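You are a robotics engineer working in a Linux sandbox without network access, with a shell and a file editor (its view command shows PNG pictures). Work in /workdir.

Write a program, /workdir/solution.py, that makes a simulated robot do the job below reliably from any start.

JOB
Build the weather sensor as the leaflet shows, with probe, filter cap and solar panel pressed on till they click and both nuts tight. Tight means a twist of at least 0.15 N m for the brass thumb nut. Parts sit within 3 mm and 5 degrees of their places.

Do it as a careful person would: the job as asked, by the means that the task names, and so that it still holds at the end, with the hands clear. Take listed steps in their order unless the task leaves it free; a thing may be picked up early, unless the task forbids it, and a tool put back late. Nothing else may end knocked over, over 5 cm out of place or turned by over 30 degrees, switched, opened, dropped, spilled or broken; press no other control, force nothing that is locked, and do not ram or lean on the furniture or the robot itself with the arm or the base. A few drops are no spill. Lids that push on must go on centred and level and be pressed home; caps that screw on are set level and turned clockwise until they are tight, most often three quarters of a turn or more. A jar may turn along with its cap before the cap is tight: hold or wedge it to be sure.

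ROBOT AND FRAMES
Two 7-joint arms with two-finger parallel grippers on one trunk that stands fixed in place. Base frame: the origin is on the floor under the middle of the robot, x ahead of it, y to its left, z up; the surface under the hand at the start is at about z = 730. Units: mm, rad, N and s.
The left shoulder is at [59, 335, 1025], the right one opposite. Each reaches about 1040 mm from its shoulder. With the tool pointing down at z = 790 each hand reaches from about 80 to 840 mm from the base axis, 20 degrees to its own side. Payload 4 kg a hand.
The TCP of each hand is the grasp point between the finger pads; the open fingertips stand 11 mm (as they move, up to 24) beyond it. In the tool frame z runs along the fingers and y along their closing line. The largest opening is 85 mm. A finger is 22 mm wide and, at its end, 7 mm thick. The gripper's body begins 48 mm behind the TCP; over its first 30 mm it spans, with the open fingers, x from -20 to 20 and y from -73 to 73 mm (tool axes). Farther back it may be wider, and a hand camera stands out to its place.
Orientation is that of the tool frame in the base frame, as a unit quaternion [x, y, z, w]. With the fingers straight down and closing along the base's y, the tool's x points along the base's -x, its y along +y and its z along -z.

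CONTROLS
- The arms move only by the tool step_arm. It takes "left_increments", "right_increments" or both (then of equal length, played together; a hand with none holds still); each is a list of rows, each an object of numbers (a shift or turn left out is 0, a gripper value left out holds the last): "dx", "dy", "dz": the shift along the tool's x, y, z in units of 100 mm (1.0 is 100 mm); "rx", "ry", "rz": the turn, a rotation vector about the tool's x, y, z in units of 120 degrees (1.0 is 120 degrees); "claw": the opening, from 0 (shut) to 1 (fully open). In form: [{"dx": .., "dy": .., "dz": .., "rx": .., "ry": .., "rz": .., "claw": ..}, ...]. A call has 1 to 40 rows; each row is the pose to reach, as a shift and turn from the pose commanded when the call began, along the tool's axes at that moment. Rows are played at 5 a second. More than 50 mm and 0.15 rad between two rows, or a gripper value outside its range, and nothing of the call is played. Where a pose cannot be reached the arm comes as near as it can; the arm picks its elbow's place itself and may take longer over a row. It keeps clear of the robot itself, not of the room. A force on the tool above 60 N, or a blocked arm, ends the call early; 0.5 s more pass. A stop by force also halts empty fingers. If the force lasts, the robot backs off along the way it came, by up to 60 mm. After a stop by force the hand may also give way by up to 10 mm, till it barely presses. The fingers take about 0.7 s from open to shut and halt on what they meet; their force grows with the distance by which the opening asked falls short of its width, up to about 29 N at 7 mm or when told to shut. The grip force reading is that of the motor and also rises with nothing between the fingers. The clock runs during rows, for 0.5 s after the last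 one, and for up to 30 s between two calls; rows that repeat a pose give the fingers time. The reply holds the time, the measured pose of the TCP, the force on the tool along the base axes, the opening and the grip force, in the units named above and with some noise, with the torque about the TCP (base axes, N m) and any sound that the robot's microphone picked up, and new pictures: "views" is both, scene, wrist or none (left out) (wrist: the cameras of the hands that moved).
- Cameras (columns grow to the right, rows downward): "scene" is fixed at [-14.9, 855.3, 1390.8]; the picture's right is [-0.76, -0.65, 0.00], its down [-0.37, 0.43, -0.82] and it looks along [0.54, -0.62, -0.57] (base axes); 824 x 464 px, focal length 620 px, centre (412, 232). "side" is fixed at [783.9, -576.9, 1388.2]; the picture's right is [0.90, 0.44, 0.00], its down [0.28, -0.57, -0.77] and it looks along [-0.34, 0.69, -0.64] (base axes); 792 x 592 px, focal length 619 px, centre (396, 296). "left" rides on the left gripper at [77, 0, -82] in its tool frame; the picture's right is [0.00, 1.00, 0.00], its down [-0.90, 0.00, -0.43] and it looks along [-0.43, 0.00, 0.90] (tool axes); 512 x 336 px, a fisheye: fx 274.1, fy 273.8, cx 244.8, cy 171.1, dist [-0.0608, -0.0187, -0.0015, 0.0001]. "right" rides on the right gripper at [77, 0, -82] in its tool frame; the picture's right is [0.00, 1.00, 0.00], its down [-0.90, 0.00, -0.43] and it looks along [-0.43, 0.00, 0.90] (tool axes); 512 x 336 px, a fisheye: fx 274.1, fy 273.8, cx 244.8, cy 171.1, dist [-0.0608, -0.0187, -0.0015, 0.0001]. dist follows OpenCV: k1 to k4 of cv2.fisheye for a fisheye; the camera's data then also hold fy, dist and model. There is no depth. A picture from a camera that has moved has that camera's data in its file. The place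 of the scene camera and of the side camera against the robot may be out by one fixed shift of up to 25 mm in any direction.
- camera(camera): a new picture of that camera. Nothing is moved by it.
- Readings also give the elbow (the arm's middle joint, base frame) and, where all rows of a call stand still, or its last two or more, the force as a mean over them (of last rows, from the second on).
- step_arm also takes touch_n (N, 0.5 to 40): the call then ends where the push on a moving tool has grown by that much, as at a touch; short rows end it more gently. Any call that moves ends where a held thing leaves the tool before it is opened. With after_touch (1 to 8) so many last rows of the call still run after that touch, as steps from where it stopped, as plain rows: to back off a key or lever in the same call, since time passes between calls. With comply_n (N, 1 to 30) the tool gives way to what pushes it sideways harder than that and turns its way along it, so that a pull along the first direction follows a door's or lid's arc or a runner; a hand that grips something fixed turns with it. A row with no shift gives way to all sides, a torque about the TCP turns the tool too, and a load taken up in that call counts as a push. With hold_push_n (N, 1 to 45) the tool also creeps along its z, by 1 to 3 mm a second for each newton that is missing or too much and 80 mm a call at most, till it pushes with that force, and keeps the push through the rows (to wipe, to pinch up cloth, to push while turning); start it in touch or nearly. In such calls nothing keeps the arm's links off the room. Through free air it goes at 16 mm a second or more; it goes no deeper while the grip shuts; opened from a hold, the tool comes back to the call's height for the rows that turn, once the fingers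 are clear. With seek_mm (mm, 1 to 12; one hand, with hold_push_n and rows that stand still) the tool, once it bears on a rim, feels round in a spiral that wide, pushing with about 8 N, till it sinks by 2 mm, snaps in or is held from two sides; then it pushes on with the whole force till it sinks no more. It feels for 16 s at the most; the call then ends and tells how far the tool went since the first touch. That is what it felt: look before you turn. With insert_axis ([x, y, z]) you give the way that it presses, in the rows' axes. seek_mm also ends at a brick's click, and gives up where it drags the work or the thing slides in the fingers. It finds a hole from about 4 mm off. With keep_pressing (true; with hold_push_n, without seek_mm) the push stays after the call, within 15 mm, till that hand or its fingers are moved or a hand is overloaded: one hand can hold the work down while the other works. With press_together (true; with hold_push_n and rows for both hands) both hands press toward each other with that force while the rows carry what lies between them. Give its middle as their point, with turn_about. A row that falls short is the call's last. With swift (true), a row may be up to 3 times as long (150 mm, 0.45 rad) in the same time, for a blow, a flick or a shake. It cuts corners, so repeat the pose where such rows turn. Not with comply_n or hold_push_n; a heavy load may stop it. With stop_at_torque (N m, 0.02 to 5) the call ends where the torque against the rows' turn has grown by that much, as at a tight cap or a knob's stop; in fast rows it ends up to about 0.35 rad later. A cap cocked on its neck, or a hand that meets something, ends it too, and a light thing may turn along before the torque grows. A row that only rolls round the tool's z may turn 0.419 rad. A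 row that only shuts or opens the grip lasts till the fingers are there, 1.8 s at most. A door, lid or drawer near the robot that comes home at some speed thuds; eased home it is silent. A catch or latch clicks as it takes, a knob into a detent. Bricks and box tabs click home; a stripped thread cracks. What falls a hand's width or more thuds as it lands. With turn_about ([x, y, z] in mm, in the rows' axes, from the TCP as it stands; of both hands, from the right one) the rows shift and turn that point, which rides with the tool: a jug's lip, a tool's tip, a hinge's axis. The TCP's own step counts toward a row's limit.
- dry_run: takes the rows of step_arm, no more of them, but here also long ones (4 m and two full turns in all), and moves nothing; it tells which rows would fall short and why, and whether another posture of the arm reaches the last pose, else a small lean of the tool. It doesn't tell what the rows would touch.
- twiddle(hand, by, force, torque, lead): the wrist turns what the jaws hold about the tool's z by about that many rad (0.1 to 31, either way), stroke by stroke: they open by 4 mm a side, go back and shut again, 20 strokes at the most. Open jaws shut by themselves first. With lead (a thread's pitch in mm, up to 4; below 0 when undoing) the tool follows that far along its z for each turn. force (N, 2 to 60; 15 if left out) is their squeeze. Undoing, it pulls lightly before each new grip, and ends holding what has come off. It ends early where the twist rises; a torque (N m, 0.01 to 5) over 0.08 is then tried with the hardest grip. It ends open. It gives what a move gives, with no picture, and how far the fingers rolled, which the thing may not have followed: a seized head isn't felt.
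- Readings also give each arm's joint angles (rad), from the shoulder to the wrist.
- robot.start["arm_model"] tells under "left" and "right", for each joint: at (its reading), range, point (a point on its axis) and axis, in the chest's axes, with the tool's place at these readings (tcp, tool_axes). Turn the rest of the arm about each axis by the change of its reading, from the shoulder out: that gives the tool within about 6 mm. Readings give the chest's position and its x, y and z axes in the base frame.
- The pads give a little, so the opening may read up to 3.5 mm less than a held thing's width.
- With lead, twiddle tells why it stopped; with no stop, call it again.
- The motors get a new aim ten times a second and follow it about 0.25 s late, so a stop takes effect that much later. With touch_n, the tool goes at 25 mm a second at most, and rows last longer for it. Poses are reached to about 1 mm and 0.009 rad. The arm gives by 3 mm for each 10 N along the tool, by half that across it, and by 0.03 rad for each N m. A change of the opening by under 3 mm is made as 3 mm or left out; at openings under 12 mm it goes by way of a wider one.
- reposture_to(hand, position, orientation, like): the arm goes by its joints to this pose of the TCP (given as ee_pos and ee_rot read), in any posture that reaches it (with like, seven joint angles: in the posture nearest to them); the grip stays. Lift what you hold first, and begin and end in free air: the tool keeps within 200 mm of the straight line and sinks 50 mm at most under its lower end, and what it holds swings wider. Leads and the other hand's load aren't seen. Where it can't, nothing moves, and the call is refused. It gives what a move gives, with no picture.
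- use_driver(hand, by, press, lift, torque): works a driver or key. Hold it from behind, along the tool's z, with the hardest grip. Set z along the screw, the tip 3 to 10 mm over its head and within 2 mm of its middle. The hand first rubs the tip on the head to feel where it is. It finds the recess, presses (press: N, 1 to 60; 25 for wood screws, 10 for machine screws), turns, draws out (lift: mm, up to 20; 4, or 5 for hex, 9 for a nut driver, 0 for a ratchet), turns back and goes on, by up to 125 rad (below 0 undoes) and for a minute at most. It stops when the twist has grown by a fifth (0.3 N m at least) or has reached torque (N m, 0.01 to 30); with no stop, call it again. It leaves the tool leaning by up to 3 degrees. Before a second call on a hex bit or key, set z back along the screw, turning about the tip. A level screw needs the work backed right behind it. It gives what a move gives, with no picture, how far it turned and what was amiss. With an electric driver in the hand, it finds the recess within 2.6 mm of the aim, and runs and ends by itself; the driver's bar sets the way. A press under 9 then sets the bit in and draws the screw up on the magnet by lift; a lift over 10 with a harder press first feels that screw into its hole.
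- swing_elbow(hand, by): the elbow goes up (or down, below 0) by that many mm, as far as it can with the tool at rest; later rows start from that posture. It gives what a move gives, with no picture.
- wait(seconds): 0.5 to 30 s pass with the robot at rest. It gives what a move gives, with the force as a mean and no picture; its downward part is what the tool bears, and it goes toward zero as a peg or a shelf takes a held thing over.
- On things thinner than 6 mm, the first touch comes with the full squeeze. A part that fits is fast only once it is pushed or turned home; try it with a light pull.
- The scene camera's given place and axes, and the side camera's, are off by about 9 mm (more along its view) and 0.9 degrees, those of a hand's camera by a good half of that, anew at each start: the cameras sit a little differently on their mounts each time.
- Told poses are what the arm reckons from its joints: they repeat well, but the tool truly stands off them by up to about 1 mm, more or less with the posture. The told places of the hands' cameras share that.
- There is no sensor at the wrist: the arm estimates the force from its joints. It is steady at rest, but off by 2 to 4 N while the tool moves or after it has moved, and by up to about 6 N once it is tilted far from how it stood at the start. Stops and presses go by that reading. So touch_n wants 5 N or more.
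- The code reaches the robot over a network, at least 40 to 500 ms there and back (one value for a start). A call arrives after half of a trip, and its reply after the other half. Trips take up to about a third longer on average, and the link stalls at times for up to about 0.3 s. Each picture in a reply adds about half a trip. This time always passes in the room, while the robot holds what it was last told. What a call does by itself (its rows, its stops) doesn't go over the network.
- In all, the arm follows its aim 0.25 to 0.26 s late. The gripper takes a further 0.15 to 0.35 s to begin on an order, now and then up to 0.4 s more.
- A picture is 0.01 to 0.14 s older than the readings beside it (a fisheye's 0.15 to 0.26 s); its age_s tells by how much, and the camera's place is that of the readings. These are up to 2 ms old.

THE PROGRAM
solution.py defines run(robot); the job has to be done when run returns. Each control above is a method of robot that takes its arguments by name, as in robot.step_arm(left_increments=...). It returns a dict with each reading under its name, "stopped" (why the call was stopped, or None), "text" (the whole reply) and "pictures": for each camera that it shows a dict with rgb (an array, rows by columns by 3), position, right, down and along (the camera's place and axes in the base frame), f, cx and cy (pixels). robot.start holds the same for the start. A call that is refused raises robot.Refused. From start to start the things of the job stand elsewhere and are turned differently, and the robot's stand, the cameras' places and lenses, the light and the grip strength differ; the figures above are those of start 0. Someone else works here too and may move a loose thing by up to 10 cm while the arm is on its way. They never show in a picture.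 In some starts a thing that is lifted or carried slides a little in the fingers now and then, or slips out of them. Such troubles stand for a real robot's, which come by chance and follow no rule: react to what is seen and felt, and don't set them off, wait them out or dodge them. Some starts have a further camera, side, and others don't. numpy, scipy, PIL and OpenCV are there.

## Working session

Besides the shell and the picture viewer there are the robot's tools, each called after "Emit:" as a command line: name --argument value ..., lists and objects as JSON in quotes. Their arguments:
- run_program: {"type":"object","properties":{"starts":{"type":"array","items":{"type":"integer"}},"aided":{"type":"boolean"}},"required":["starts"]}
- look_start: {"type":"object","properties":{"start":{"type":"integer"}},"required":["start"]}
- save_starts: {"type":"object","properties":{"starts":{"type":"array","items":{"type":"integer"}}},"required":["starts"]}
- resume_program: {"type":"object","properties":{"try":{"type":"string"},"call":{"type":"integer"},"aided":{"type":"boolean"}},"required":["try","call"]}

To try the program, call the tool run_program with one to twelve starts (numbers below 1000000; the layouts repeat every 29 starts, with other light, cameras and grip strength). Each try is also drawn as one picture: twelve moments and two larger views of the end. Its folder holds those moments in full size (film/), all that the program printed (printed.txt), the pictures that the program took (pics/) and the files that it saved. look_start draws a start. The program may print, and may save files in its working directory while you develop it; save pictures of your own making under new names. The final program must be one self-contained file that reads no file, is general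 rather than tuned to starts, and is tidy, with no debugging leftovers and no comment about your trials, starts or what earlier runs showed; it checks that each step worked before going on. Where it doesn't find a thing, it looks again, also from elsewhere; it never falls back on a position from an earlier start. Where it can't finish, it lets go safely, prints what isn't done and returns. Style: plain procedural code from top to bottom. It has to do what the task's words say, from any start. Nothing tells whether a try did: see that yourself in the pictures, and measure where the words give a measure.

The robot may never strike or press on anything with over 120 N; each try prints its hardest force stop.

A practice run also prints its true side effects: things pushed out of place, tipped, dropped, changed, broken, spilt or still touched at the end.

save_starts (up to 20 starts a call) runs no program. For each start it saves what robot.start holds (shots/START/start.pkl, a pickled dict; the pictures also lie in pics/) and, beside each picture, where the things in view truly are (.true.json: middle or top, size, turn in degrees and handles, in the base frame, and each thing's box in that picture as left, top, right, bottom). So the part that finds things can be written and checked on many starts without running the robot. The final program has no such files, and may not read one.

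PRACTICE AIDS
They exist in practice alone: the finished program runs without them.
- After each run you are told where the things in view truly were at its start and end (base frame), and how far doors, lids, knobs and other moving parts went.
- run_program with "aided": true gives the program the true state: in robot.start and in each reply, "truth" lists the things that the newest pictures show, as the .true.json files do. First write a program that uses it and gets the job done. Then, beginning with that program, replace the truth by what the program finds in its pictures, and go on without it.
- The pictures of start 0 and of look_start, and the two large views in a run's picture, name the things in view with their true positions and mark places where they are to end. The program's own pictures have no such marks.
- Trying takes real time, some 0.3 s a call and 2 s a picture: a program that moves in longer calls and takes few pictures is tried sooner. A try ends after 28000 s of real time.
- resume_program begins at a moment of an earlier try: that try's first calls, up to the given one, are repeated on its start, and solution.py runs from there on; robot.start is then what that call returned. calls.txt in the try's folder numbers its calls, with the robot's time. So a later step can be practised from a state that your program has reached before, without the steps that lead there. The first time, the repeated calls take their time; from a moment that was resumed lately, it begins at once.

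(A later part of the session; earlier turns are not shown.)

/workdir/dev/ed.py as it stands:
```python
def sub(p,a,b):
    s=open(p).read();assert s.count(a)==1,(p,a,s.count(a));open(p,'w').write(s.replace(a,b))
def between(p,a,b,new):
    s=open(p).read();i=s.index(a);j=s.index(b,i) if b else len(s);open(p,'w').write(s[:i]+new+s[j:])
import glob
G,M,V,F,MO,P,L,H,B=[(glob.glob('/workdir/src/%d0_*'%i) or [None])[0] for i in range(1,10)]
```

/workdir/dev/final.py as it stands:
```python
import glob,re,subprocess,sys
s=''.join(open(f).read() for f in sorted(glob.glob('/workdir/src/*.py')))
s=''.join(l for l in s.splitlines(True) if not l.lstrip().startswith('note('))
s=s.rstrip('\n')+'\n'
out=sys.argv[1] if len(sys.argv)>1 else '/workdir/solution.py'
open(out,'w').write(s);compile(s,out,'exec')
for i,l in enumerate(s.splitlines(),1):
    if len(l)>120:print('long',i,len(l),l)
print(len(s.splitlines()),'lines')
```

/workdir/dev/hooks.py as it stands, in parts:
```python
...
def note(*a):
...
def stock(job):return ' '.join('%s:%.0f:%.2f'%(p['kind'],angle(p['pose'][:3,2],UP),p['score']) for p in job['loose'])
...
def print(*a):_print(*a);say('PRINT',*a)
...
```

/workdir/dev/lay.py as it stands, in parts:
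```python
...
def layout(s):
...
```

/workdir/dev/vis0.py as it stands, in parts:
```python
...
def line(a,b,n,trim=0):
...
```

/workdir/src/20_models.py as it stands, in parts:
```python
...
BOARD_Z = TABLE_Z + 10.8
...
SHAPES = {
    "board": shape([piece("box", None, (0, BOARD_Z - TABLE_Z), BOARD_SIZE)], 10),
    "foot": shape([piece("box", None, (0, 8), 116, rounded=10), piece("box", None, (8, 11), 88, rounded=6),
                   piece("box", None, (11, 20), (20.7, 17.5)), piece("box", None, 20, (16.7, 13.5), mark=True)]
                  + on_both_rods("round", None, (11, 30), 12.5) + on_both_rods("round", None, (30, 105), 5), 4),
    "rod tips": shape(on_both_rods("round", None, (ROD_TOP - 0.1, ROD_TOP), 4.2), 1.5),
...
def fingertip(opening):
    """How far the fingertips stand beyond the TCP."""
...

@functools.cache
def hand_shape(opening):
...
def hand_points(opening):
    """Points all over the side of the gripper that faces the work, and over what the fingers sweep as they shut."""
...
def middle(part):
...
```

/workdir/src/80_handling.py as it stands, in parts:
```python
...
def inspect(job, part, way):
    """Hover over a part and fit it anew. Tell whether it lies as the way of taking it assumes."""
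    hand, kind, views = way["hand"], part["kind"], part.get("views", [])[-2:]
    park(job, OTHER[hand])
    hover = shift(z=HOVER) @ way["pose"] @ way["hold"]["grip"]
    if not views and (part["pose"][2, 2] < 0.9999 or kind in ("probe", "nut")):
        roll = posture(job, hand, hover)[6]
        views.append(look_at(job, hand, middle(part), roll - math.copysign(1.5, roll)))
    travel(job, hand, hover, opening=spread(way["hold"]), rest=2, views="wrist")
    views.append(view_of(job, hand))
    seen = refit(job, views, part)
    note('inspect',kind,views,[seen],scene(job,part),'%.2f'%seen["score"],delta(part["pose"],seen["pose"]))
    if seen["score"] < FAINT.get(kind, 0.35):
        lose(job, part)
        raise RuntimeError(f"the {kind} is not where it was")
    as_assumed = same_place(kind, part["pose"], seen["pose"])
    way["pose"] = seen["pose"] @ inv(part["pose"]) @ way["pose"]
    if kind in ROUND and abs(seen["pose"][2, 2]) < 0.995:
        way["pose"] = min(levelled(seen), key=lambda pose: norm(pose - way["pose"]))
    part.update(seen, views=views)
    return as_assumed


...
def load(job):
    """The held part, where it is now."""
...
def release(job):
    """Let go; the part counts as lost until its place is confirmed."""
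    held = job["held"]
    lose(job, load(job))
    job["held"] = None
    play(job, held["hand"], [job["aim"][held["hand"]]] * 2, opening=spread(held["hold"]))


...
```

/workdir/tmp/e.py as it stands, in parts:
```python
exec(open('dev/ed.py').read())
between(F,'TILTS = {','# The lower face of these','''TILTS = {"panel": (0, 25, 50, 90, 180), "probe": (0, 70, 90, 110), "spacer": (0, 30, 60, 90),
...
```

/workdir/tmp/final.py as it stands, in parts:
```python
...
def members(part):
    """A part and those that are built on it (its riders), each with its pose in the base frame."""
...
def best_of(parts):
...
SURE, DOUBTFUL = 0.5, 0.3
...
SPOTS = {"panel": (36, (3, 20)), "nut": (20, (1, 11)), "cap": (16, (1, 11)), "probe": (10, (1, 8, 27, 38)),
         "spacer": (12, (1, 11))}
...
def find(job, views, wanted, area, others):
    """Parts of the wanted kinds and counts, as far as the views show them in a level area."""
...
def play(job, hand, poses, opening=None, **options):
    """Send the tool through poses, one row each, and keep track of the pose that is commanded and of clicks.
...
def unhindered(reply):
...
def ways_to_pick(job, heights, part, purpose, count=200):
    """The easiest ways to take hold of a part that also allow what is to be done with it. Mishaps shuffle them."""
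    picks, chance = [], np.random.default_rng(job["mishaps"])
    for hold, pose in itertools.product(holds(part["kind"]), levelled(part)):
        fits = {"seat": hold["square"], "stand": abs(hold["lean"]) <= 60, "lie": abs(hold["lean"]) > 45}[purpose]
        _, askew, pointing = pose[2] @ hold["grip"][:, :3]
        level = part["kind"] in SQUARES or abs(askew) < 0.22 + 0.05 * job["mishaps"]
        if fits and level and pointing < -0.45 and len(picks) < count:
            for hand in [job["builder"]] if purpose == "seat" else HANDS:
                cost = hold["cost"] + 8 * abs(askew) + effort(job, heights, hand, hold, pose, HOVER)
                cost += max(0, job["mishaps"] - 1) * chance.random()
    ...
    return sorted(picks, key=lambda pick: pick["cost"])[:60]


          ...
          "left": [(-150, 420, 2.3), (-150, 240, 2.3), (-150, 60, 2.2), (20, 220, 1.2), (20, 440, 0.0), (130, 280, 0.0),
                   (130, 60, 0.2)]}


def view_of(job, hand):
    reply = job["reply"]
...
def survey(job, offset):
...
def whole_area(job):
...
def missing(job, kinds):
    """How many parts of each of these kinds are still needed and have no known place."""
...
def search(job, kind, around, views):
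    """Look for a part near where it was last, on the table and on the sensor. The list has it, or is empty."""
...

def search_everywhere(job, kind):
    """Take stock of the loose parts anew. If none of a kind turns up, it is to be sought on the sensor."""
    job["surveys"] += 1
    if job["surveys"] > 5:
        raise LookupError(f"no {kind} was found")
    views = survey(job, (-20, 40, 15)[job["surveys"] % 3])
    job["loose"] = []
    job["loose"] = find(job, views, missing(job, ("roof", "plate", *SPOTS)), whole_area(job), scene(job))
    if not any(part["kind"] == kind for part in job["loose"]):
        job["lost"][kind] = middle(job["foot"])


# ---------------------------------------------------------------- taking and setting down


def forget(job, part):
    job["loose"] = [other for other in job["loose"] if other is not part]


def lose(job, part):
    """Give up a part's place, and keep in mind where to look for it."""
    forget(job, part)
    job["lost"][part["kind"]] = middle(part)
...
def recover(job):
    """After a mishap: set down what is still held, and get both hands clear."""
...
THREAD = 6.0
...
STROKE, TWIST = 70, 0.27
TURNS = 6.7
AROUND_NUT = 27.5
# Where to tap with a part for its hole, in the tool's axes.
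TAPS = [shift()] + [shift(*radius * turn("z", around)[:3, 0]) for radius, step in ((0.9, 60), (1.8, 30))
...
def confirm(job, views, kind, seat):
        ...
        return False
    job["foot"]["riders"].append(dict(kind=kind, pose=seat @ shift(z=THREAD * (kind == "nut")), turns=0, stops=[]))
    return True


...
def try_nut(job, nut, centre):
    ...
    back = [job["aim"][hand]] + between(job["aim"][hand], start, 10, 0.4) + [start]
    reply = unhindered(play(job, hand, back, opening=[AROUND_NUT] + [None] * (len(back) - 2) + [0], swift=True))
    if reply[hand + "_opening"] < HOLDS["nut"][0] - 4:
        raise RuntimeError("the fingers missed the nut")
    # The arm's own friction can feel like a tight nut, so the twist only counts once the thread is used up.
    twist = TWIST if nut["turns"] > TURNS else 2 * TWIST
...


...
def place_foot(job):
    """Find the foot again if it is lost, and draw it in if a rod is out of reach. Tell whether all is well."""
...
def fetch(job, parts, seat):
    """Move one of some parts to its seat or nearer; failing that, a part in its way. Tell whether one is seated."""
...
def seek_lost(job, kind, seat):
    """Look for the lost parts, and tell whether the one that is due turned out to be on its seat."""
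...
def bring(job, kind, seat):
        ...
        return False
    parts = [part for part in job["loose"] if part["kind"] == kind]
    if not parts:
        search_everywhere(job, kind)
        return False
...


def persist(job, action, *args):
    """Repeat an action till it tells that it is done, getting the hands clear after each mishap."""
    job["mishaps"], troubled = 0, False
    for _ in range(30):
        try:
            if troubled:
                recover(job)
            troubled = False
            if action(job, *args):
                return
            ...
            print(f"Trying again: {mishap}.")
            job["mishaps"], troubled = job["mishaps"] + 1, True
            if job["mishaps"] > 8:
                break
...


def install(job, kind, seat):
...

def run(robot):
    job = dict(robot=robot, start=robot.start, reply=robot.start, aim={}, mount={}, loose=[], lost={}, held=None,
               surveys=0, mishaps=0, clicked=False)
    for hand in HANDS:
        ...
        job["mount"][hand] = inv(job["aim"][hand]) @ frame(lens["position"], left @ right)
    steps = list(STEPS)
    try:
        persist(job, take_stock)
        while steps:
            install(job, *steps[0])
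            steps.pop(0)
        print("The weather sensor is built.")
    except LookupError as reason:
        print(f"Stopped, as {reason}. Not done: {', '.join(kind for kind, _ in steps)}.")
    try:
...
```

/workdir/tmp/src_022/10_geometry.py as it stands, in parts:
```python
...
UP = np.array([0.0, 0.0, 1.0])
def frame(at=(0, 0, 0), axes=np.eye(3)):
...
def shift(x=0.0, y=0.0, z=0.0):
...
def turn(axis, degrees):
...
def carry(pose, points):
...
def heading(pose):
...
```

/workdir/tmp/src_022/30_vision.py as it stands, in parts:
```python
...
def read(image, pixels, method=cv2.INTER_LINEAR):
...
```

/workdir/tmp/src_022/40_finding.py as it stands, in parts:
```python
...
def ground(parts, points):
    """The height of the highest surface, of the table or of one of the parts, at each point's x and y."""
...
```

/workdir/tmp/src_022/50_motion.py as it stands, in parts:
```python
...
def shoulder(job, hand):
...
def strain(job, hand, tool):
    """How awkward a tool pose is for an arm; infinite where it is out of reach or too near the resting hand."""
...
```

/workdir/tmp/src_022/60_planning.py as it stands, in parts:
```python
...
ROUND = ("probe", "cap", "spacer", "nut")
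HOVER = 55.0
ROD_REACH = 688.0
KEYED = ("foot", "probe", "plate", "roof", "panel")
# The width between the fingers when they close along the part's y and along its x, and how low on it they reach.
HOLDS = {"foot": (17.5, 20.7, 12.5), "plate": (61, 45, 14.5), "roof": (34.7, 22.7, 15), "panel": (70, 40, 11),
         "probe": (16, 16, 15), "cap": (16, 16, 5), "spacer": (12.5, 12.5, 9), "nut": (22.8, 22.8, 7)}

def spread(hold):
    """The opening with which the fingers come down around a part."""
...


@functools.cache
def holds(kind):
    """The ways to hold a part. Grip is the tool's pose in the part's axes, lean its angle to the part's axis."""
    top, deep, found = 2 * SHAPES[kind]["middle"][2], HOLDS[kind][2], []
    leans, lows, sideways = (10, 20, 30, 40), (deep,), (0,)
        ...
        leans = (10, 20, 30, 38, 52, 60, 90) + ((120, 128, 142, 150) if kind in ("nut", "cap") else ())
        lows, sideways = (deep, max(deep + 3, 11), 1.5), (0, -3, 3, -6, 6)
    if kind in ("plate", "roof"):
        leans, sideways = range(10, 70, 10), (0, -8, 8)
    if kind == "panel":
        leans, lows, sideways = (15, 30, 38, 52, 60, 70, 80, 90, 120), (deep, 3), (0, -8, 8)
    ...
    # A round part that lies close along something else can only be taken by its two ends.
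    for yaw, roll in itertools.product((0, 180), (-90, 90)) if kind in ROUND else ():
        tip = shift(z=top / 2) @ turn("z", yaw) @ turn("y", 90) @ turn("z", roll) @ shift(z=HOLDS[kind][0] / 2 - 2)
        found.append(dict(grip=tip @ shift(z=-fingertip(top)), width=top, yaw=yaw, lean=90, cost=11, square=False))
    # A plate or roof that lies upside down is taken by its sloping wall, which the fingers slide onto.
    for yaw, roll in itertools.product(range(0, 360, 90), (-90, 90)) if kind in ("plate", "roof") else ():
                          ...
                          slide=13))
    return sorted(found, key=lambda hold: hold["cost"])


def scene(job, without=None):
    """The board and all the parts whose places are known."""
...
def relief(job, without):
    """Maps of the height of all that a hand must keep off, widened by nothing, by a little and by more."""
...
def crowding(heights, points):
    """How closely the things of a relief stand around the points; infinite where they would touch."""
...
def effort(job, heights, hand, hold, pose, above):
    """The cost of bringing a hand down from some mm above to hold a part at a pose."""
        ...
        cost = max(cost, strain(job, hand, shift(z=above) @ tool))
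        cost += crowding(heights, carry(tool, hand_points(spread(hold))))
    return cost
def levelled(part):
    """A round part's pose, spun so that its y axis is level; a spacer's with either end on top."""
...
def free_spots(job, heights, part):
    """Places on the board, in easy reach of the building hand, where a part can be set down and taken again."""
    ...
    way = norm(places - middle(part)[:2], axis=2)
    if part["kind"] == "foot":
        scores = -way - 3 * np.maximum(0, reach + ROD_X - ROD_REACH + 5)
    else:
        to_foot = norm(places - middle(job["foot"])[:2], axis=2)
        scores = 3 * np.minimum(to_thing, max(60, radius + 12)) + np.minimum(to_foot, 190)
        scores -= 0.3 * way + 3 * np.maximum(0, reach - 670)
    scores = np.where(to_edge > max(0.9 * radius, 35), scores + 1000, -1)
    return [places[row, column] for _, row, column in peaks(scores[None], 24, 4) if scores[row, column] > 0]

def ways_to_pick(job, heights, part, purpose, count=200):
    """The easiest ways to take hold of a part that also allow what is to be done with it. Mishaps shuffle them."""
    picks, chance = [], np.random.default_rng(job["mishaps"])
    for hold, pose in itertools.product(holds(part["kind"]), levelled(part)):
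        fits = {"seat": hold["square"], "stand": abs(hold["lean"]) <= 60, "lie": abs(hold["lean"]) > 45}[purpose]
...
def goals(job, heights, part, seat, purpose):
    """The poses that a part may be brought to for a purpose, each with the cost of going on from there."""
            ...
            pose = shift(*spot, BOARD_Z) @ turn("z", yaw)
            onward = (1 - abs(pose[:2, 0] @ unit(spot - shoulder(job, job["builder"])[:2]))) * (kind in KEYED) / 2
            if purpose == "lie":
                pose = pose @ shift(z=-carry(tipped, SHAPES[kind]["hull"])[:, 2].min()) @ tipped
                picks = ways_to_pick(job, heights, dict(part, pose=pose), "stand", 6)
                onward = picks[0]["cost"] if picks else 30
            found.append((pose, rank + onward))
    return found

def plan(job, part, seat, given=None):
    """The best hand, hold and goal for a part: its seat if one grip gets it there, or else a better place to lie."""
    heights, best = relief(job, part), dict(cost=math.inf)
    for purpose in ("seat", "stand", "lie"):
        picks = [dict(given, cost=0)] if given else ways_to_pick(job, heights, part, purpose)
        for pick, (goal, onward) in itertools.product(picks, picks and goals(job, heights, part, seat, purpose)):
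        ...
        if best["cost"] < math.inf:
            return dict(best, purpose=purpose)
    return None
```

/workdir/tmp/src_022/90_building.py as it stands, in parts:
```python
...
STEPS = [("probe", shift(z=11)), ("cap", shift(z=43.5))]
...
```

```bash
cd /workdir; for s in 149 154; do echo == $s; grep -n -A12 "^DROP spacer" runs/021_start$s/log.txt | grep -v '   !' | grep -E "DROP|search|PRINT|PLAN" | cut -c1-170; grep PRINT runs/021_start$s/log.txt | tail -3; done; for s in 147 162; do echo == $s; grep -v '   !' runs/021_start$s/log.txt | grep -A22 "^DROP nut" | tail -24| cut -c1-150; done
```

```text
== 149
66:DROP spacer 49 of 90
67-PRINT Trying again: DROP spacer 49.
72-  search spacer [([758.0, 175.0, 747.0], 91, 0.63)] n30
73-  PLAN spacer [562.  85. 750.] tilt 0 left seat lean 0 cost 1.6
196:DROP spacer 19 of 295
197-PRINT Trying again: DROP spacer 19.
202-  search spacer [] n81
203-  search spacer [] n82
PRINT Trying again: there is no way to take the spacer.
PRINT Trying again: there is no way to take the spacer.
PRINT Stopped, as no spacer was found. Not done: spacer, roof, nut, nut, panel.
== 154
206:DROP spacer 49 of 207
207-PRINT Trying again: DROP spacer 49.
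212-  search spacer [([682.0, 60.0, 745.0], 98, 0.31)] n82
213-  search spacer [] n83
PRINT Trying again: there is no way to take the spacer.
PRINT Trying again: there is no way to take the spacer.
PRINT Stopped, as no spacer was found. Not done: spacer, roof, nut, nut, panel.
== 147
DROP nut 51 of 256
PRINT Trying again: DROP nut 51.
  foot 0.58 2 -0.2 -0.1 0 0 0 -0.1 n154
  tips False 0.34 0.8 0.2 0 0 0 0.3
  on seat 0.11 -0.3 0.1 0.3 0 0 0 n155
  on seat 0.11 -0.3 0.1 0.3 0 0 0 n156
  search nut [] n157
  search nut [] n158
  survey panel:0:0.68
  foot 0.59 2 0.1 0.1 0 0 0 -0.1 n159
  tips False 0.47 0.3 1.2 0 0 0 0.3
  on seat 0.12 -0.3 0.2 0.4 0 0.1 0 n160
  on seat 0.12 -0.3 0.2 0.4 0 0.1 0 n161
  search nut [] n162
  search nut [] n163
  survey panel:0:0.70
  foot 0.58 2 0.2 -0.2 0 0 0 0.1 n164
  tips False 0.40 1.1 0.8 0 0 0 -0.4
  on seat 0.11 -0.2 0 0.6 0 0 0 n165
  on seat 0.11 -0.2 0 0.6 0 0 0 n166
  search nut [] n167
  search nut [] n168
  survey panel:0:0.73
== 162
--
DROP nut 9 of 353
PRINT Trying again: DROP nut 9.
  foot 0.39 6 0.5 -3.2 0 0 0 0.5 n103
  tips False 0.39 -3.0 1.3 0 0 0 0.5
  on seat 0.09 -0.1 0.2 -0.3 -0.1 0.1 0 n104
  on seat 0.09 -0.1 0.2 -0.3 -0.1 0.1 0 n105
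  search nut [] n106
  search nut [] n107
  survey panel:0:0.64
  foot 0.36 6 0.3 0.1 0 0 0 0.8 n108
  tips False 0.35 0.3 1.6 0 0 0 1.1
  on seat 0.09 0.5 0.4 -1.2 -0.1 0.2 0 n109
  on seat 0.09 0.5 0.4 -1.2 -0.1 0.2 0 n110
  search nut [] n111
  search nut [] n112
  survey panel:0:0.62
  foot 0.38 6 -0.4 -0.2 0 0 0 0 n113
  tips False 0.29 0.5 1.9 0 0 0 1.6
  on seat 0.06 -0.2 0.6 1.8 -0.1 0 0 n114
  on seat 0.07 0 0 9.5 0.1 0 0 n115
  search nut [] n116
  search nut [] n117
  survey panel:0:0.57
```

```bash
cd /workdir; cat > dev/t62.py <<'E'
exec(open('/workdir/dev/lay.py').read())
rng=np.random.default_rng(1)
jobs=[layout(s) for s in (27,0,1,7)]
cases=dict(probe=(0,[90]),cap=(1,[90,90,0,180]),spacer0=(3,[90,90,0]),spacer1=(7,[90,90,0]),spacer2=(10,[90,0]),nut=(13,[0,180,90,36]),panel=(14,[0,180,25,51]))
for name in sys.argv[1:]:
    k,tilts=cases[name];kind=STEPS[k][0];bad=[];n=0;t0=time.time()
    while n<24:
        job=dict(jobs[n%4]);job['mishaps']=int(os.environ.get('M',3))
        job['foot']=dict(job['foot'],riders=[dict(kind=a,pose=b) for a,b in STEPS[:k]]);job['loose']=[]
        tilt=tilts[rng.integers(len(tilts))];xy=rng.uniform(-72,72,2);yaw=rng.uniform(0,360)
        pose=job['foot']['pose']@shift(*xy)@turn('z',yaw)@turn('y',tilt)@frame(-SHAPES[kind]['middle'])
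        hull=carry(pose,SHAPES[kind]['hull']);gaps=hull[:,2]-ground(scene(job),hull);pose=shift(z=-gaps.min())@pose;gaps-=gaps.min()
        part=dict(kind=kind,pose=pose)
        if cv2.pointPolygonTest(cv2.convexHull(hull[gaps<2,:2].astype(np.float32)),middle(part)[:2],True)<-1 or (middle(part)[2]>BOARD_Z+108 and k<12):continue
        job['loose']=[part];n+=1
        w=plan(job,part,job['foot']['pose']@STEPS[k][1])
        if not w:bad.append((n%4,tilt,*xy.round().astype(int).tolist(),round(yaw),round(middle(part)[2]-BOARD_Z)))
    print(name,len(bad),'of',n,'%.0fs'%(time.time()-t0),bad,flush=True)
E
(timeout 500 python dev/t62.py probe spacer0 spacer2 panel & timeout 500 python dev/t62.py cap spacer1 nut; wait)
```

```text
probe 4 of 24 58s [(0, 90, 40, 16, 330, 19), (2, 90, 32, 22, 155, 19), (1, 90, -11, 24, 164, 19), (0, 90, 37, 14, 330, 19)]
spacer0 4 of 24 29s [(2, 90, -36, -15, 341, 39), (0, 90, -3, 20, 138, 48), (1, 90, 70, -14, 108, 6), (0, 90, 67, -34, 257, 6)]
cap 2 of 24 106s [(1, 90, -2, 69, 346, 8), (1, 90, 53, 19, 292, 16)]
spacer2 2 of 24 20s [(1, 90, 31, -26, 250, 80), (1, 90, -62, -59, 300, 6)]
panel 0 of 24 14s []
spacer1 5 of 24 56s [(2, 90, 72, -34, 306, 6), (3, 90, 44, 19, 131, 59), (0, 90, 38, -68, 161, 6), (3, 90, 67, 6, 279, 6), (3, 90, -69, -55, 130, 6)]
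nut 0 of 24 52s []
```

```bash
cd /workdir; python - <<'E'
exec(open('dev/ed.py').read())
between(P,'def spread(hold)','@functools.cache','')
sub(P,'''def holds(kind):
    """The ways to hold a part. Grip is the tool's pose in the part's axes, lean its angle to the part's axis."""
''','''def holds(kind, cramped=False):
    """The ways to hold a part, the easiest first; where it is cramped there are more, with the fingers less open.

    Grip is the tool's pose in the part's axes, lean its angle to the part's axis, spread the opening it comes with.
    """
''')
sub(P,'''        lows, sideways = (deep, max(deep + 3, 11), 1.5), (0, -3, 3, -6, 6)
''','''        lows, sideways = (deep, max(deep + 3, 11), 1.5), (0, -3, 3, -6, 6)
        if cramped:
            leans, lows = sorted({*leans, 75, 105, 120}), (*lows, 25 if kind == "probe" else -5)
''')
between(P,'    for yaw, roll in itertools.product((0, 180), (-90, 90)) if kind in ROUND','    # A plate or roof that lies','''    offsets = ((0, HOLDS[kind][0] / 2 - 2), (-6, 1), (6, 1)) if kind in ROUND else ()
    for (side, depth), yaw, roll in itertools.product(offsets, range(0, 360, 15), (-90, 90)):
        tip = shift(z=top / 2) @ turn("z", yaw) @ turn("y", 90) @ turn("z", roll) @ shift(side, 0, depth)
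        found.append(dict(grip=tip @ shift(z=-fingertip(top)), width=top, yaw=yaw, lean=90, cost=11 + abs(side),
                          square=False))
''')
sub(P,'''    return sorted(found, key=lambda hold: hold["cost"])
''','''    for hold in found:
        hold["spread"] = round(hold["width"] + (7 if cramped else 12 if hold["width"] < 30 else 14))
    return sorted(found, key=lambda hold: hold["cost"])
''')
sub(P,'hand_points(spread(hold))','hand_points(hold["spread"])')
sub(P,'itertools.product(holds(part["kind"]), levelled(part))','itertools.product(holds(part["kind"], part.get("cramped", False)), levelled(part))')
sub(H,'spread(way["hold"])','way["hold"]["spread"]')
sub(H,'spread(held["hold"])','held["hold"]["spread"]')
sub(P,'''            return dict(best, purpose=purpose)
    return None
''','''            return dict(best, purpose=purpose)
    return None
''')
s=open(P).read()
s=s.replace('def ways_to_pick(job, heights, part, purpose, count=200):','def ways_to_pick(job, heights, part, purpose, cramped=False, count=200):').replace('part.get("cramped", False)','cramped').replace('"stand", 6)','"stand", count=6)')
s=s.replace('''    for purpose in ("seat", "stand", "lie"):
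        picks = [dict(given, cost=0)] if given else ways_to_pick(job, heights, part, purpose)''','''    for cramped, purpose in itertools.product((False, True), ("seat", "stand", "lie")):
        picks = [dict(given, cost=0)] if given else ways_to_pick(job, heights, part, purpose, cramped)''')
open(P,'w').write(s)
E
grep -n "spread" src/*.py; (timeout 550 python dev/t62.py probe spacer0 spacer2 & timeout 550 python dev/t62.py cap spacer1; wait)
```

```text
src/60_planning.py:16:    Grip is the tool's pose in the part's axes, lean its angle to the part's axis, spread the opening it comes with.
src/60_planning.py:52:        hold["spread"] = round(hold["width"] + (7 if cramped else 12 if hold["width"] < 30 else 14))
src/60_planning.py:96:        cost += crowding(heights, carry(tool, hand_points(hold["spread"])))
src/80_handling.py:44:    travel(job, hand, hover, opening=way["hold"]["spread"], rest=2, views="wrist")
src/80_handling.py:91:    play(job, held["hand"], [job["aim"][held["hand"]]] * 2, opening=held["hold"]["spread"])
probe 0 of 24 75s []
cap 2 of 24 111s [(1, 90, -2, 69, 346, 8), (1, 90, 53, 19, 292, 16)]
spacer0 3 of 24 47s [(2, 90, -36, -15, 341, 39), (0, 90, -3, 20, 138, 48), (0, 90, 67, -34, 257, 6)]
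spacer2 1 of 24 54s [(1, 90, 31, -26, 250, 80)]
spacer1 1 of 24 121s [(0, 90, 38, -68, 161, 6)]
```

```bash
cd /workdir; python - <<'E'
exec(open('dev/ed.py').read())
sub(P,'offsets = ((0, HOLDS[kind][0] / 2 - 2), (-6, 1), (6, 1)) if kind in ROUND else ()','offsets = ((0, HOLDS[kind][0] / 2 - 2), (-5, 1), (5, 1), (-7, -1.5), (7, -1.5)) if kind in ROUND else ()')
sub(P,'''    picks, chance = [], np.random.default_rng(job["mishaps"])
''','''    picks, chance = [], np.random.default_rng(job["mishaps"])
    purpose = "seat" if "on_rods" in part else purpose
''')
# grip limit
sub(B,'''TURNS = 6.7
AROUND_NUT = 27.5
''','''# The turns that use up the thread, and the squeeze (N) with which the fingers slip before the foot turns along.
TURNS, SQUEEZE = 6.7, 28
AROUND_NUT = 27.5
''')
sub(B,'''    reply = unhindered(play(job, hand, back, opening=[AROUND_NUT] + [None] * (len(back) - 2) + [0], swift=True))
    if reply[hand + "_opening"] < HOLDS["nut"][0] - 4:
        raise RuntimeError("the fingers missed the nut")
''','''    openings = [AROUND_NUT] + [None] * (len(back) - 2) + [HOLDS["nut"][0] - nut["pinch"]]
    reply = unhindered(play(job, hand, back + [start], opening=openings, swift=True))
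    if reply[hand + "_opening"] < HOLDS["nut"][0] - 3:
        raise RuntimeError("the fingers missed the nut")
    nut["pinch"] = np.clip(nut["pinch"] + (SQUEEZE - reply[hand + "_grip_force"]) / 6, 4, 12)
    note('pinch','%.1f'%nut["pinch"],reply[hand+"_grip_force"],reply[hand+"_opening"])
''')
sub(B,'''    job["foot"]["riders"].append(dict(kind=kind, pose=seat @ shift(z=THREAD * (kind == "nut")), turns=0, stops=[]))
''','''    job["foot"]["riders"].append(dict(kind=kind, pose=seat))
    if kind == "nut":
        job["foot"]["riders"][-1].update(pose=seat @ shift(z=THREAD), turns=0, stops=[], pinch=6)
''')
# search
between(L,'def search_everywhere',None,'''def search_everywhere(job, kind):
    """Take stock of the loose parts anew. If none of a kind turns up, seek it all over the table and on the sensor."""
    job["surveys"] += 1
    if job["surveys"] > 3:
        raise LookupError(f"no {kind} was found")
    views = survey(job, (-20, 40, 15)[job["surveys"] % 3])
    job["loose"] = []
    job["loose"] = find(job, views, missing(job, ("roof", "plate", *SPOTS)), whole_area(job), scene(job))
    note('survey',stock(job))
    if any(part["kind"] == kind for part in job["loose"]):
        return
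    found = []
    for x, y in OUTSKIRTS if job["surveys"] % 2 else ():
        if not any(part["score"] > SURE for part in found):
            found += search(job, kind, job["board"]["pose"][:3, 3] + [x, y + 10 * job["surveys"], 0], [])
    if found:
        job["loose"].append(best_of(found))
    else:
        job["lost"][kind] = middle(job["foot"])


''')
sub(L,'''                   (130, 60, 0.2)]}
''','''                   (130, 60, 0.2)]}
# Places around the board, from its middle, that a dropped part may roll to.
OUTSKIRTS = [(-240, -160), (-240, 130), (-240, -450), (-240, 430), (60, -500), (30, 500), (220, -350)]
''')
# take apart
sub(B,'''    parts = [part for part in job["loose"] if part["kind"] == kind]
    if not parts:
''','''    for part in job["loose"]:
        if part["kind"] != kind and abs(carry(inv(job["foot"]["pose"]), middle(part))[:2]).max() < 58:
            return fetch(job, [part], None)
    parts = [part for part in job["loose"] if part["kind"] == kind]
    if not parts:
''')
sub(B,'''def persist(job''','''def take_off(job, keep):
    """Lift the last part off the rods and set it aside; tell whether as few are left on the foot as are to be kept."""
    riders = job["foot"]["riders"]
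    seek_lost(job, *STEPS[len(riders)])
    place_foot(job)
    if len(riders) <= keep:
        return True
    part = dict(members(job["foot"])[-1], on_rods=True)
    riders.pop()
    lose(job, part)
    return fetch(job, [part], None)


def persist(job''')
sub(B,'''    job["mishaps"], troubled = 0, False
    for _ in range(30):
        try:
            if troubled:
                recover(job)
            troubled = False
''','''    job.update(mishaps=0, surveys=0)
    for _ in range(30):
        try:
            if job["troubled"]:
                recover(job)
            job["troubled"] = False
''')
sub(B,'''            job["mishaps"], troubled = job["mishaps"] + 1, True
''','''            job.update(mishaps=job["mishaps"] + 1, troubled=True)
''')
sub(B,'''def run(robot):''','''def build(job):
    """Go through the steps. If stuck while the shield is loose, open it once: a part may have fallen into it."""
    riders, opened = job["foot"]["riders"], False
    while job["done"] < len(STEPS):
        kind, seat = STEPS[job["done"]]
        try:
            install(job, kind, seat)
        except LookupError as reason:
            if opened or len(riders) < 3 or riders[-1]["kind"] in ("nut", "panel"):
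                raise
            print(f"Opening the shield again, as {reason}.")
            while len(riders) > 2:
                job["done"] = len(riders) - 1
                persist(job, take_off, job["done"])
            job["lost"][kind], opened = middle(job["foot"]), True
        job["done"] = len(riders)


def run(robot):''')
sub(B,'''               surveys=0, mishaps=0, clicked=False)''','''               done=0, troubled=False, clicked=False)''')
sub(B,'''    steps = list(STEPS)
''','')
sub(B,'''        while steps:
            install(job, *steps[0])
            steps.pop(0)
''','''        build(job)
''')
sub(B,'''for kind, _ in steps)}.")''','''for kind, _ in STEPS[job['done']:])}.")''')
E
python dev/final.py tmp/final.py
cat > dev/t63.py <<'E'
exec(open('/workdir/dev/lay.py').read())
for s in range(int(sys.argv[1]),29,4):
    job=layout(s);o=''
    for kind,seat in STEPS[:10]:
        p=min([p for p in job['loose'] if p['kind']==kind] or [None],key=lambda p:0 if p is None else norm(middle(p)-middle(job['foot'])));forget(job,p)
        job['foot']['riders'].append(dict(kind=kind,pose=seat))
    R=job['foot']['riders']
    while len(R)>2:
        part=dict(members(job['foot'])[-1],on_rods=True);R.pop()
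        w=plan(job,part,None)
        o+=' %s'%part['kind'][0]+(' NONE' if not w else '%.0f%s'%(w['cost'],w['goal'][:2,3].round().astype(int)))
        if w:job['loose'].append(dict(kind=part['kind'],pose=w['goal']))
    o+=' |'
    for kind,seat in STEPS[2:10]:
        for p in sorted([p for p in job['loose'] if p['kind']==kind],key=lambda p:norm(middle(p)-middle(job['foot']))):
            w=plan(job,p,job['foot']['pose']@seat)
            if w:break
        o+=' '+(w['purpose'][:2] if w else 'NONE');forget(job,p);R.append(dict(kind=kind,pose=seat))
    print(s,o,flush=True)
E
(timeout 500 python dev/t63.py 0 & timeout 500 python dev/t63.py 1; wait)
```

```text
1750 lines
0  s5[552 325] p1[692 275] s5[577 -15] s5[607 365] p1[532 425] s5[497   5] s5[497 285] p1[682 440] | se se se se se se se se
1  s5[606 225] p1[706 200] s5[ 546 -130] s5[546 260] p1[611 335] s5[546 190] s5[731 315] p2[616 -95] | se se se se se se se st
5  s5[547 324] p1[667 294] s5[562 -56] s5[497 369] p1[577 429] s5[497 -46] s5[497 279] p1[707 424] | se se se se se se se se
4  s5[561 375] p1[686 330] s5[561  -5] s5[496 365] p1[596 465] s5[496   5] s5[716 450] p1[711 170] | se se se se se se se se
9  s5[612 275] p1[707 250] s5[582 -85] s5[547 265] p1[602 370] s5[547 -30] s5[547 200] p1[747 375] | se se se se se se se se
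8  s5[561 275] p1[686 230] s5[ 556 -105] s5[496 265] p1[596 365] s5[496 -75] s5[721 345] p1[696  80] | se se se se se se se se
13  s5[575 375] p1[680 335] s5[565  -5] s5[500 365] p1[540 465] s5[505 -40] s5[675 470] p1[580 -95] | se se se se se se se se
12  s5[662 425] p1[652  45] s5[597 415] s5[727 415] p1[697 515] s5[637 360] s5[727 350] p32[773 317] | st se se se se se se se
16  s5[562 276] p1[672 241] s5[ 542 -104] s5[497 266] p1[572 371] s5[497 -54] s5[717 351] p32[ 583 -122] | se se se st se se se se
17  s5[661 375] p1[716 455] s5[616 -45] s5[596 365] p1[666  45] s5[596 430] s5[726 325] p32[767 287] | st se se se se se se se
21  s5[561 276] p1[691 226] s5[ 571 -104] s5[496 266] p1[596 366] s5[ 496 -119] s5[721 346] p32[ 502 -193] | se se se st se se se st
20  s5[561 275] p1[666 245] s5[ 561 -105] s5[496 265] p1[551 370] s5[496 -95] s5[711 355] p32[ 579 -146] | se se se st se se se st
25  s5[561 375] p1[686 330] s5[561  -5] s5[496 365] p1[596 465] s5[496   5] s5[621 -35] p32[667 -33] | se se se st se se se se
24  s5[611 425] p1[716 395] s5[546  -5] s5[546 415] p1[621 520] s5[611 -25] s5[586 360] p3[761 250] | se se se se se se se se
28  s5[661 275] p1[726 350] s5[596 -65] s5[596 265] p3[756 205] s5[596 360] s5[631 420] p33[ 615 -201] | se se se se se se st st
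```

```bash
cd /workdir; python - <<'E'
exec(open('dev/ed.py').read())
sub(P,'''    if part["kind"] == "foot":
        scores = -way''','''    if part["kind"] == "foot":
        room = to_edge > 0.9 * radius
        scores = -way''')
sub(P,'''        to_foot = norm(places''','''        room = (to_edge > max(35, 0.55 * radius)) & (to_thing > 0.82 * radius)
        to_foot = norm(places''')
sub(P,'np.where(to_edge > max(0.9 * radius, 35), scores','np.where(room, scores')
sub(P,'''            found.append((pose, rank + onward))
''','''            found.append((pose, rank + onward + crowding(heights, carry(pose, SHAPES[kind]["hull"]) + 2 * UP)))
''')
E
(timeout 280 python dev/t63.py 0 & timeout 280 python dev/t63.py 1; wait) | sed 's/\[[^]]*\]//g'; (timeout 280 python dev/t25.py 0 > tmp/p0.txt &  timeout 280 python dev/t25.py 1 > tmp/p1.txt; wait); cat tmp/p0.txt tmp/p1.txt | sort -n | sed 's/>\[[^]]*\]//g' | cut -c1-200 | tr '\n' ' '
```

```text
1  s5 p1 s5 s5 p1 s5 s5 p4 | se se se se se se se st
0  s5 p1 s5 s5 p1 s5 s5 p1 | se se se se se se se se
5  s5 p1 s5 s5 p1 s5 s5 p2 | se se se se se se se se
4  s5 p1 s5 s5 p1 s5 s5 p1 | se se se se se se se se
9  s5 p1 s5 s5 p1 s5 s5 p1 | se se se se se se se st
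8  s5 p1 s5 s5 p1 s5 s5 p1 | se se se se se se se se
13  s5 p1 s5 s5 p1 s5 s5 p1 | se se se se se se se se
12  s5 p1 s5 s5 p1 s5 s5 p3 | se se se se se se se se
17  s5 p1 s5 s5 p1 s5 s5 p1 | se se se se se se se se
16  s5 p1 s5 s5 p1 s5 s5 p4 | se se se se se se se se
21  s5 p1 s5 s5 p1 s5 s5 p1 | se se se se se se se st
20  s5 p1 s5 s5 p1 s5 s5 p7 | se se se se se se se st
25  s5 p1 s5 s5 p1 s5 s5 p1 | se se se se se se se se
24  s5 p1 s5 s5 p1 s5 s5 p1 | se se se se se se se se
28  s5 p1 s5 s5 p1 s5 s5 p32 | st se se se se se se se
0 [panel t52 r lie L-90 c10] 8s 1 [cap t95 l stand L60 c19]..... 11s 2 ..... 9s 3 FOOT 709 [-31.   4.]..... 10s 4 . 6s 5 [spacer t89 r stand L-30 c8].. 8s 6 [probe t90 l stand L52 c10].... 8s 7 ... 7s 8 ..[panel t25 r stand L0 c3] 8s 9 ...... 10s 10 [cap t89 l lie L90 c18][cap t90 l stand L-30 c7]...... 14s 11 [cap t89 r stand L52 c13][spacer t90 l lie L90 c19][spacer t90 l stand L-30 c9].. 14s 12 .....[nut t7 l seat L0 c7]. 10s 13 . 7s 14 . 7s 15 . 7s 16 [probe t92 l lie L-90 c12][probe t90 l stand L52 c7].... 12s 17 .... 8s 18 ... 6s 19 [spacer t90 l stand L-38 c11]. 7s 20 [cap t92 l lie L-120 c15][cap t90 r stand L52 c9][spacer t89 r stand L-30 c11]..[nut t178 r lie L-120 c20][nut t90 l stand L-30 c7].. 18s 21 [probe t89 l lie L-90 c12][probe t90 l stand L-52 c8][cap t89 l stand L52 c8]... 14s 22 ...... 11s 23 [spacer t90 r stand L-38 c10]..... 11s 24 .. 8s 25 [probe t90 l stand L52 c8]. 8s 26 ...[nut t55 l stand L10 c5]. 9s 27 ....[spacer t90 r stand L60 c14].......panel LOOP 13s 28 [probe t91 l stand L-52 c11].[spacer t92 r stand L-30 c9]..[spacer t90 r stand L60 c9][roof t0 l stand L30 c7]. 10s 
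```

```bash
cd /workdir; python - <<'E'
exec(open('dev/ed.py').read())
between(P,'            onward = (1 - abs(pose[:2, 0]','            found.append((pose, rank','''            if purpose == "lie":
                pose = pose @ shift(z=-carry(tipped, SHAPES[kind]["hull"])[:, 2].min()) @ tipped
            picks = ways_to_pick(job, heights, dict(kind=kind, pose=pose), NEXT[purpose], count=6)
            onward = picks[0]["cost"] if picks else 30
''')
sub(P,'''ROD_REACH = 688.0
''','''ROD_REACH = 688.0
# A part is moved to lie, to stand or to its seat, in that order.
NEXT = {"lie": "stand", "stand": "seat"}
''')
E
(timeout 280 python dev/t25.py 0 > tmp/p0.txt &  timeout 280 python dev/t25.py 1 > tmp/p1.txt; wait); cat tmp/p0.txt tmp/p1.txt | sort -n  | sed 's/stand L0//g;s/ t0//g;s/\.\]/]/g;s/  */ /g'| cut -c1-260 
```

```text
0 [panel t52 r lie L-90 c10>[ 575. -110]] 8s
1 [cap t95 l stand L60 c19>[ 546. -130]]..... 15s
2 ..... 12s
3 FOOT 709 [-31. 4]..... 15s
4 . 8s
5 [spacer t89 r stand L-30 c8>[497. -46]].. 11s
6 [probe t90 l stand L52 c10>[726. 370]].... 12s
7 ... 9s
8 ..[panel t25 r c3>[ 566. -110]] 9s
9 ...... 16s
10 [cap t89 l lie L90 c18>[ 576. -113]][cap t90 l stand L-30 c7>[ 571. -105]]...... 21s
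11 [cap t89 r stand L52 c13>[496. -60]][spacer t90 l lie L90 c19>[492. 67]][spacer t90 l stand L-30 c9>[496. 75]].. 19s
12 .....[nut t7 l seat L0 c7>[663. 269]]. 15s
13 . 8s
14 . 8s
15 . 7s
16 [probe t92 l lie L-90 c12>[577. 359]][probe t90 l stand L52 c7>[577. 381]].... 19s
17 .... 11s
18 ... 10s
19 [spacer t90 l stand L-38 c11>[ 496. -125]]. 9s
20 [cap t92 l lie L-120 c15>[ 486. -155]][cap t90 r stand L52 c9>[ 536. -110]][spacer t89 r stand L-30 c11>[ 506. -115]]..[nut t178 r lie L-120 c20>[503. -95]][nut t90 l stand L-30 c8>[496. -95]].. 24s
21 [probe t89 l lie L-90 c12>[496. 354]][probe t90 l stand L-52 c8>[496. 376]][cap t89 l stand L52 c8>[ 536. -119]]... 15s
22 ...... 14s
23 [spacer t90 r stand L-38 c10>[496. -95]]..... 10s
24 .. 8s
25 [probe t90 l stand L52 c8>[571. 480]]. 7s
26 ...[nut t55 l stand L10 c7>[ 556. -105]]. 13s
27 ....[spacer t90 l stand L60 c14>[596. -80]].......panel LOOP 21s
28 [probe t91 l stand L-52 c11>[691. 375]].[spacer t92 r stand L-30 c9>[596. 265]]..[spacer t90 r stand L60 c9>[596. 265]][roof l stand L30 c7>[726. 265]]. 13s
```

```bash
cd /workdir; cat > dev/t64.py <<'E'
exec(open('/workdir/dev/lay.py').read())
job=layout(27);job['foot']['riders']=[dict(kind=a,pose=b) for a,b in STEPS[:14]]
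job['loose']=[p for p in job['loose'] if p['kind']=='panel'];print(job['board']['pose'][:2,3])
for i in range(3):
    p=job['loose'][0];H=relief(job,p);print(free_spots(job,H,p))
    w=plan(job,p,job['foot']['pose']@STEPS[14][1]);print(w['purpose'],w['hand'],w['cost'],w['goal'][:2,3],norm(w['goal'][:2,3]-shoulder(job,'left')[:2]))
    job['loose']=[dict(kind='panel',pose=w['goal'])]
E
python dev/t64.py
```

```text
[721.  35.]
[array([596., -85.]), array([711., 220.]), array([601., 215.]), array([656., 245.])]
stand right 0.4012826159785819 [596. -85.] 677.8007155499321
[array([596., -85.]), array([596., 215.]), array([656., 225.]), array([716., 220.])]
stand left 0.27355870223228107 [596. -85.] 677.8007155499321
[array([596., -85.]), array([596., 215.]), array([656., 225.]), array([716., 220.])]
stand left 0.27355870223228107 [596. -85.] 677.8007155499321
```

```bash
cd /workdir; cat >> dev/t64.py <<'E'
p=job['loose'][0];H=relief(job,p);print(heading(p['pose']))
for pk in ways_to_pick(job,H,p,'seat'):
    print(pk['hold']['yaw'],pk['hold']['width'],pk['cost'],[effort(job,H,'left',pk['hold'],shift(z=1.5)@g,50) for g,_ in goals(job,H,p,job['foot']['pose']@STEPS[14][1],'seat')],[strain(job,'left',shift(z=50)@g@pk['hold']['grip']) for g,_ in goals(job,H,p,job['foot']['pose']@STEPS[14][1],'seat')])
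print([(h['yaw'],h['lean'],h['width'],h['square']) for h in holds('panel') if h['square']],w['hold']['yaw'],w['hold']['lean'])
E
python dev/t64.py | tail -8; sed -n '/^def goals/,$p' src/60_planning.py
```

```text
[array([596., -85.]), array([596., 215.]), array([656., 225.]), array([716., 220.])]
stand left 0.27355870223228107 [596. -85.] 677.8007155499321
[array([596., -85.]), array([596., 215.]), array([656., 225.]), array([716., 220.])]
stand left 0.27355870223228107 [596. -85.] 677.8007155499321
0.0
90 40 0.09118623407742703 [inf, np.float64(inf)] [inf, np.float64(0.6998437218375188)]
270 40 1.0824336569125996 [np.float64(inf), inf] [np.float64(0.6998437218375188), inf]
[(0, 0, 70, True), (90, 0, 40, True), (180, 0, 70, True), (270, 0, 40, True)] 90 0
def goals(job, heights, part, seat, purpose):
    """The poses that a part may be brought to for a purpose, each with the cost of going on from there."""
    kind = part["kind"]
    if purpose == "seat":
        yaws = range(0, 360, 180 if kind in KEYED else 15)
        return [] if seat is None else [(seat @ turn("z", yaw), 0) for yaw in yaws]
    tipped, found = turn("y", 51 if kind == "panel" else 90) @ frame(-SHAPES[kind]["middle"]), []
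    if kind in SQUARES:
        # Let go like this, on one edge, it topples the right way up.
        edge = shift(SHAPES[kind]["hull"][:, 0].max())
        tipped = edge @ turn("y", 66) @ inv(edge)
    for rank, spot in enumerate(free_spots(job, heights, part)):
        for yaw in [heading(part["pose"])] if kind == "foot" else range(0, 360, 30):
            pose = shift(*spot, BOARD_Z) @ turn("z", yaw)
            if purpose == "lie":
                pose = pose @ shift(z=-carry(tipped, SHAPES[kind]["hull"])[:, 2].min()) @ tipped
            picks = ways_to_pick(job, heights, dict(kind=kind, pose=pose), NEXT[purpose], count=6)
            onward = picks[0]["cost"] if picks else 30
            found.append((pose, rank + onward + crowding(heights, carry(pose, SHAPES[kind]["hull"]) + 2 * UP)))
    return found


def plan(job, part, seat, given=None):
    """The best hand, hold and goal for a part: its seat if one grip gets it there, or else a better place to lie."""
    heights, best = relief(job, part), dict(cost=math.inf)
    for cramped, purpose in itertools.product((False, True), ("seat", "stand", "lie")):
        picks = [dict(given, cost=0)] if given else ways_to_pick(job, heights, part, purpose, cramped)
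        for pick, (goal, onward) in itertools.product(picks, picks and goals(job, heights, part, seat, purpose)):
            for spin in (-pick["hold"]["yaw"], 180 - pick["hold"]["yaw"]) if purpose == "lie" else (0,):
                pose, cost = goal @ turn("z", spin), pick["cost"] + onward
                if cost < best["cost"]:
                    above = max(50, (BOARD_Z + ROD_TOP + 14 - pose[2, 3]) * (purpose == "seat"))
                    cost += effort(job, heights, pick["hand"], pick["hold"], shift(z=1.5) @ pose, above)
                if cost < best["cost"]:
                    cost += 0.3 * norm(to_step(inv(pick["pose"]) @ pose)[3:])
                    best = min(best, dict(pick, cost=cost, goal=pose), key=lambda way: way["cost"])
        if best["cost"] < math.inf:
            return dict(best, purpose=purpose)
    return None
```

```bash
cd /workdir; python - <<'E'
exec(open('dev/ed.py').read())
sub(P,'''            onward = picks[0]["cost"] if picks else 30
''','''            if purpose == "stand" and kind in KEYED:
                # At the seat, the rods leave the fingers room only across their line.
                picks = [pick for pick in picks if pick["hold"]["yaw"] % 180 == 0]
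            onward = picks[0]["cost"] if picks else 30
''')
E
(timeout 280 python dev/t25.py 0 > tmp/p0.txt &  timeout 280 python dev/t25.py 1 > tmp/p1.txt; wait); cat tmp/p0.txt tmp/p1.txt | sort -n | sed 's/>\[[^]]*\]//g;s/\[\([a-z]*\) t[0-9]* [lr] \([a-z]*\) L[-0-9]* c/[\1 \2 /g' | cut -c1-200 | tr '\n' ' ';  (timeout 280 python dev/t63.py 0 & timeout 280 python dev/t63.py 3; wait) | sed 's/\[[^]]*\]//g'
```

```text
0 [panel lie 10] 9s 1 [cap stand 19]..... 17s 2 ..... 15s 3 FOOT 709 [-31.   4.]..... 16s 4 . 7s 5 [spacer stand 8].. 12s 6 [probe stand 10].... 13s 7 ... 10s 8 ..[panel stand 3] 9s 9 ...... 18s 10 [cap lie 18][cap stand 7]...... 24s 11 [cap stand 13][spacer lie 19][spacer stand 9].. 20s 12 .....[nut seat 7]. 15s 13 . 8s 14 . 8s 15 . 8s 16 [probe lie 12][probe stand 7].... 19s 17 .... 10s 18 ... 10s 19 [spacer stand 11]. 10s 20 [cap lie 15][cap stand 9][spacer stand 11]..[nut lie 20][nut stand 8].. 28s 21 [probe lie 12][probe stand 8][cap stand 8]... 19s 22 ...... 16s 23 [spacer stand 10]..... 16s 24 .. 9s 25 [probe stand 8]. 10s 26 ...[nut stand 7]. 14s 27 ....[spacer stand 14]... 19s 28 [probe stand 11].[spacer stand 9]..[spacer stand 9][roof stand 7]. 19s 0  s5 p1 s5 s5 p1 s5 s5 p1 | se se se se se se se se
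3  s5 p2 s NONE s5 p2 s NONE s5 p1 | se se st se se st se se
4  s5 p1 s5 s5 p2 s5 s5 p1 | se se se se se se se se
7  s5 p1 s5 s5 p1 s5 s5 p1 | se se se se se se se se
8  s5 p1 s5 s5 p1 s5 s5 p1 | se se se se se se se se
11  s5 p1 s5 s5 p1 s5 s5 p1 | se se se se se se se se
12  s5 p1 s5 s5 p1 s5 s5 p4 | se se se se se se se se
15  s5 p1 s5 s5 p1 s5 s5 p1 | se se se se se se se se
16  s5 p1 s5 s5 p1 s5 s5 p1 | se se se se se se se se
19  s5 p1 s5 s5 p1 s5 s5 p1 | se se se se se se se se
23  s5 p1 s5 s5 p1 s5 s5 p1 | se se se se se se se se
20  s5 p1 s5 s5 p1 s5 s5 p1 | se se se se se se se st
24  s5 p1 s5 s5 p1 s5 s5 p2 | se se se se se se se se
27  s5 p2 s6 s5 p2 s6 s5 p4 | se se se se se se se se
28  s5 p1 s5 s5 p3 s5 s5 p6 | st se se se se se se se
```

```bash
cd /workdir; for s in 147 149 152 154 159 160 162 163 167 169; do echo -n "$s: "; grep -E "^STEP|^DROP" runs/021_start$s/log.txt | awk '/^STEP/{k=$2} /^DROP/{printf "%s:%s(%s/%s) ",k,$2,$3,$5}'; echo; done; for r in 021_start149 021_start159 022_start207 022_start201; do python -c "
import json;print(json.load(open('runs/$r/pics/000_left.json'))['position'])"; done
```

```text
147: 0:probe(51/276) 4:spacer(46/100) 7:spacer(62/227) 9:spacer(63/210) 13:nut(51/256) 
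149: 0:probe(38/200) 3:spacer(49/90) 10:spacer(19/295) 
152: 5:plate(78/282) 
154: 0:probe(26/241) 2:plate(53/175) 10:spacer(49/207) 
159: 0:probe(118/230) 5:plate(58/360) 
160: 0:probe(47/229) 2:plate(47/175) 
162: 2:plate(23/175) 5:plate(36/354) 8:plate(86/318) 12:nut(82/154) 13:nut(9/353) 
163: 0:probe(71/246) 2:plate(77/175) 
167: 2:plate(59/174) 
169: 5:plate(3/189) 
[370.1, 309.6, 1158.0]
[373.0, 306.5, 1157.8]
[401.8, 259.9, 1110.6]
[377.9, 66.3, 1170.4]
```

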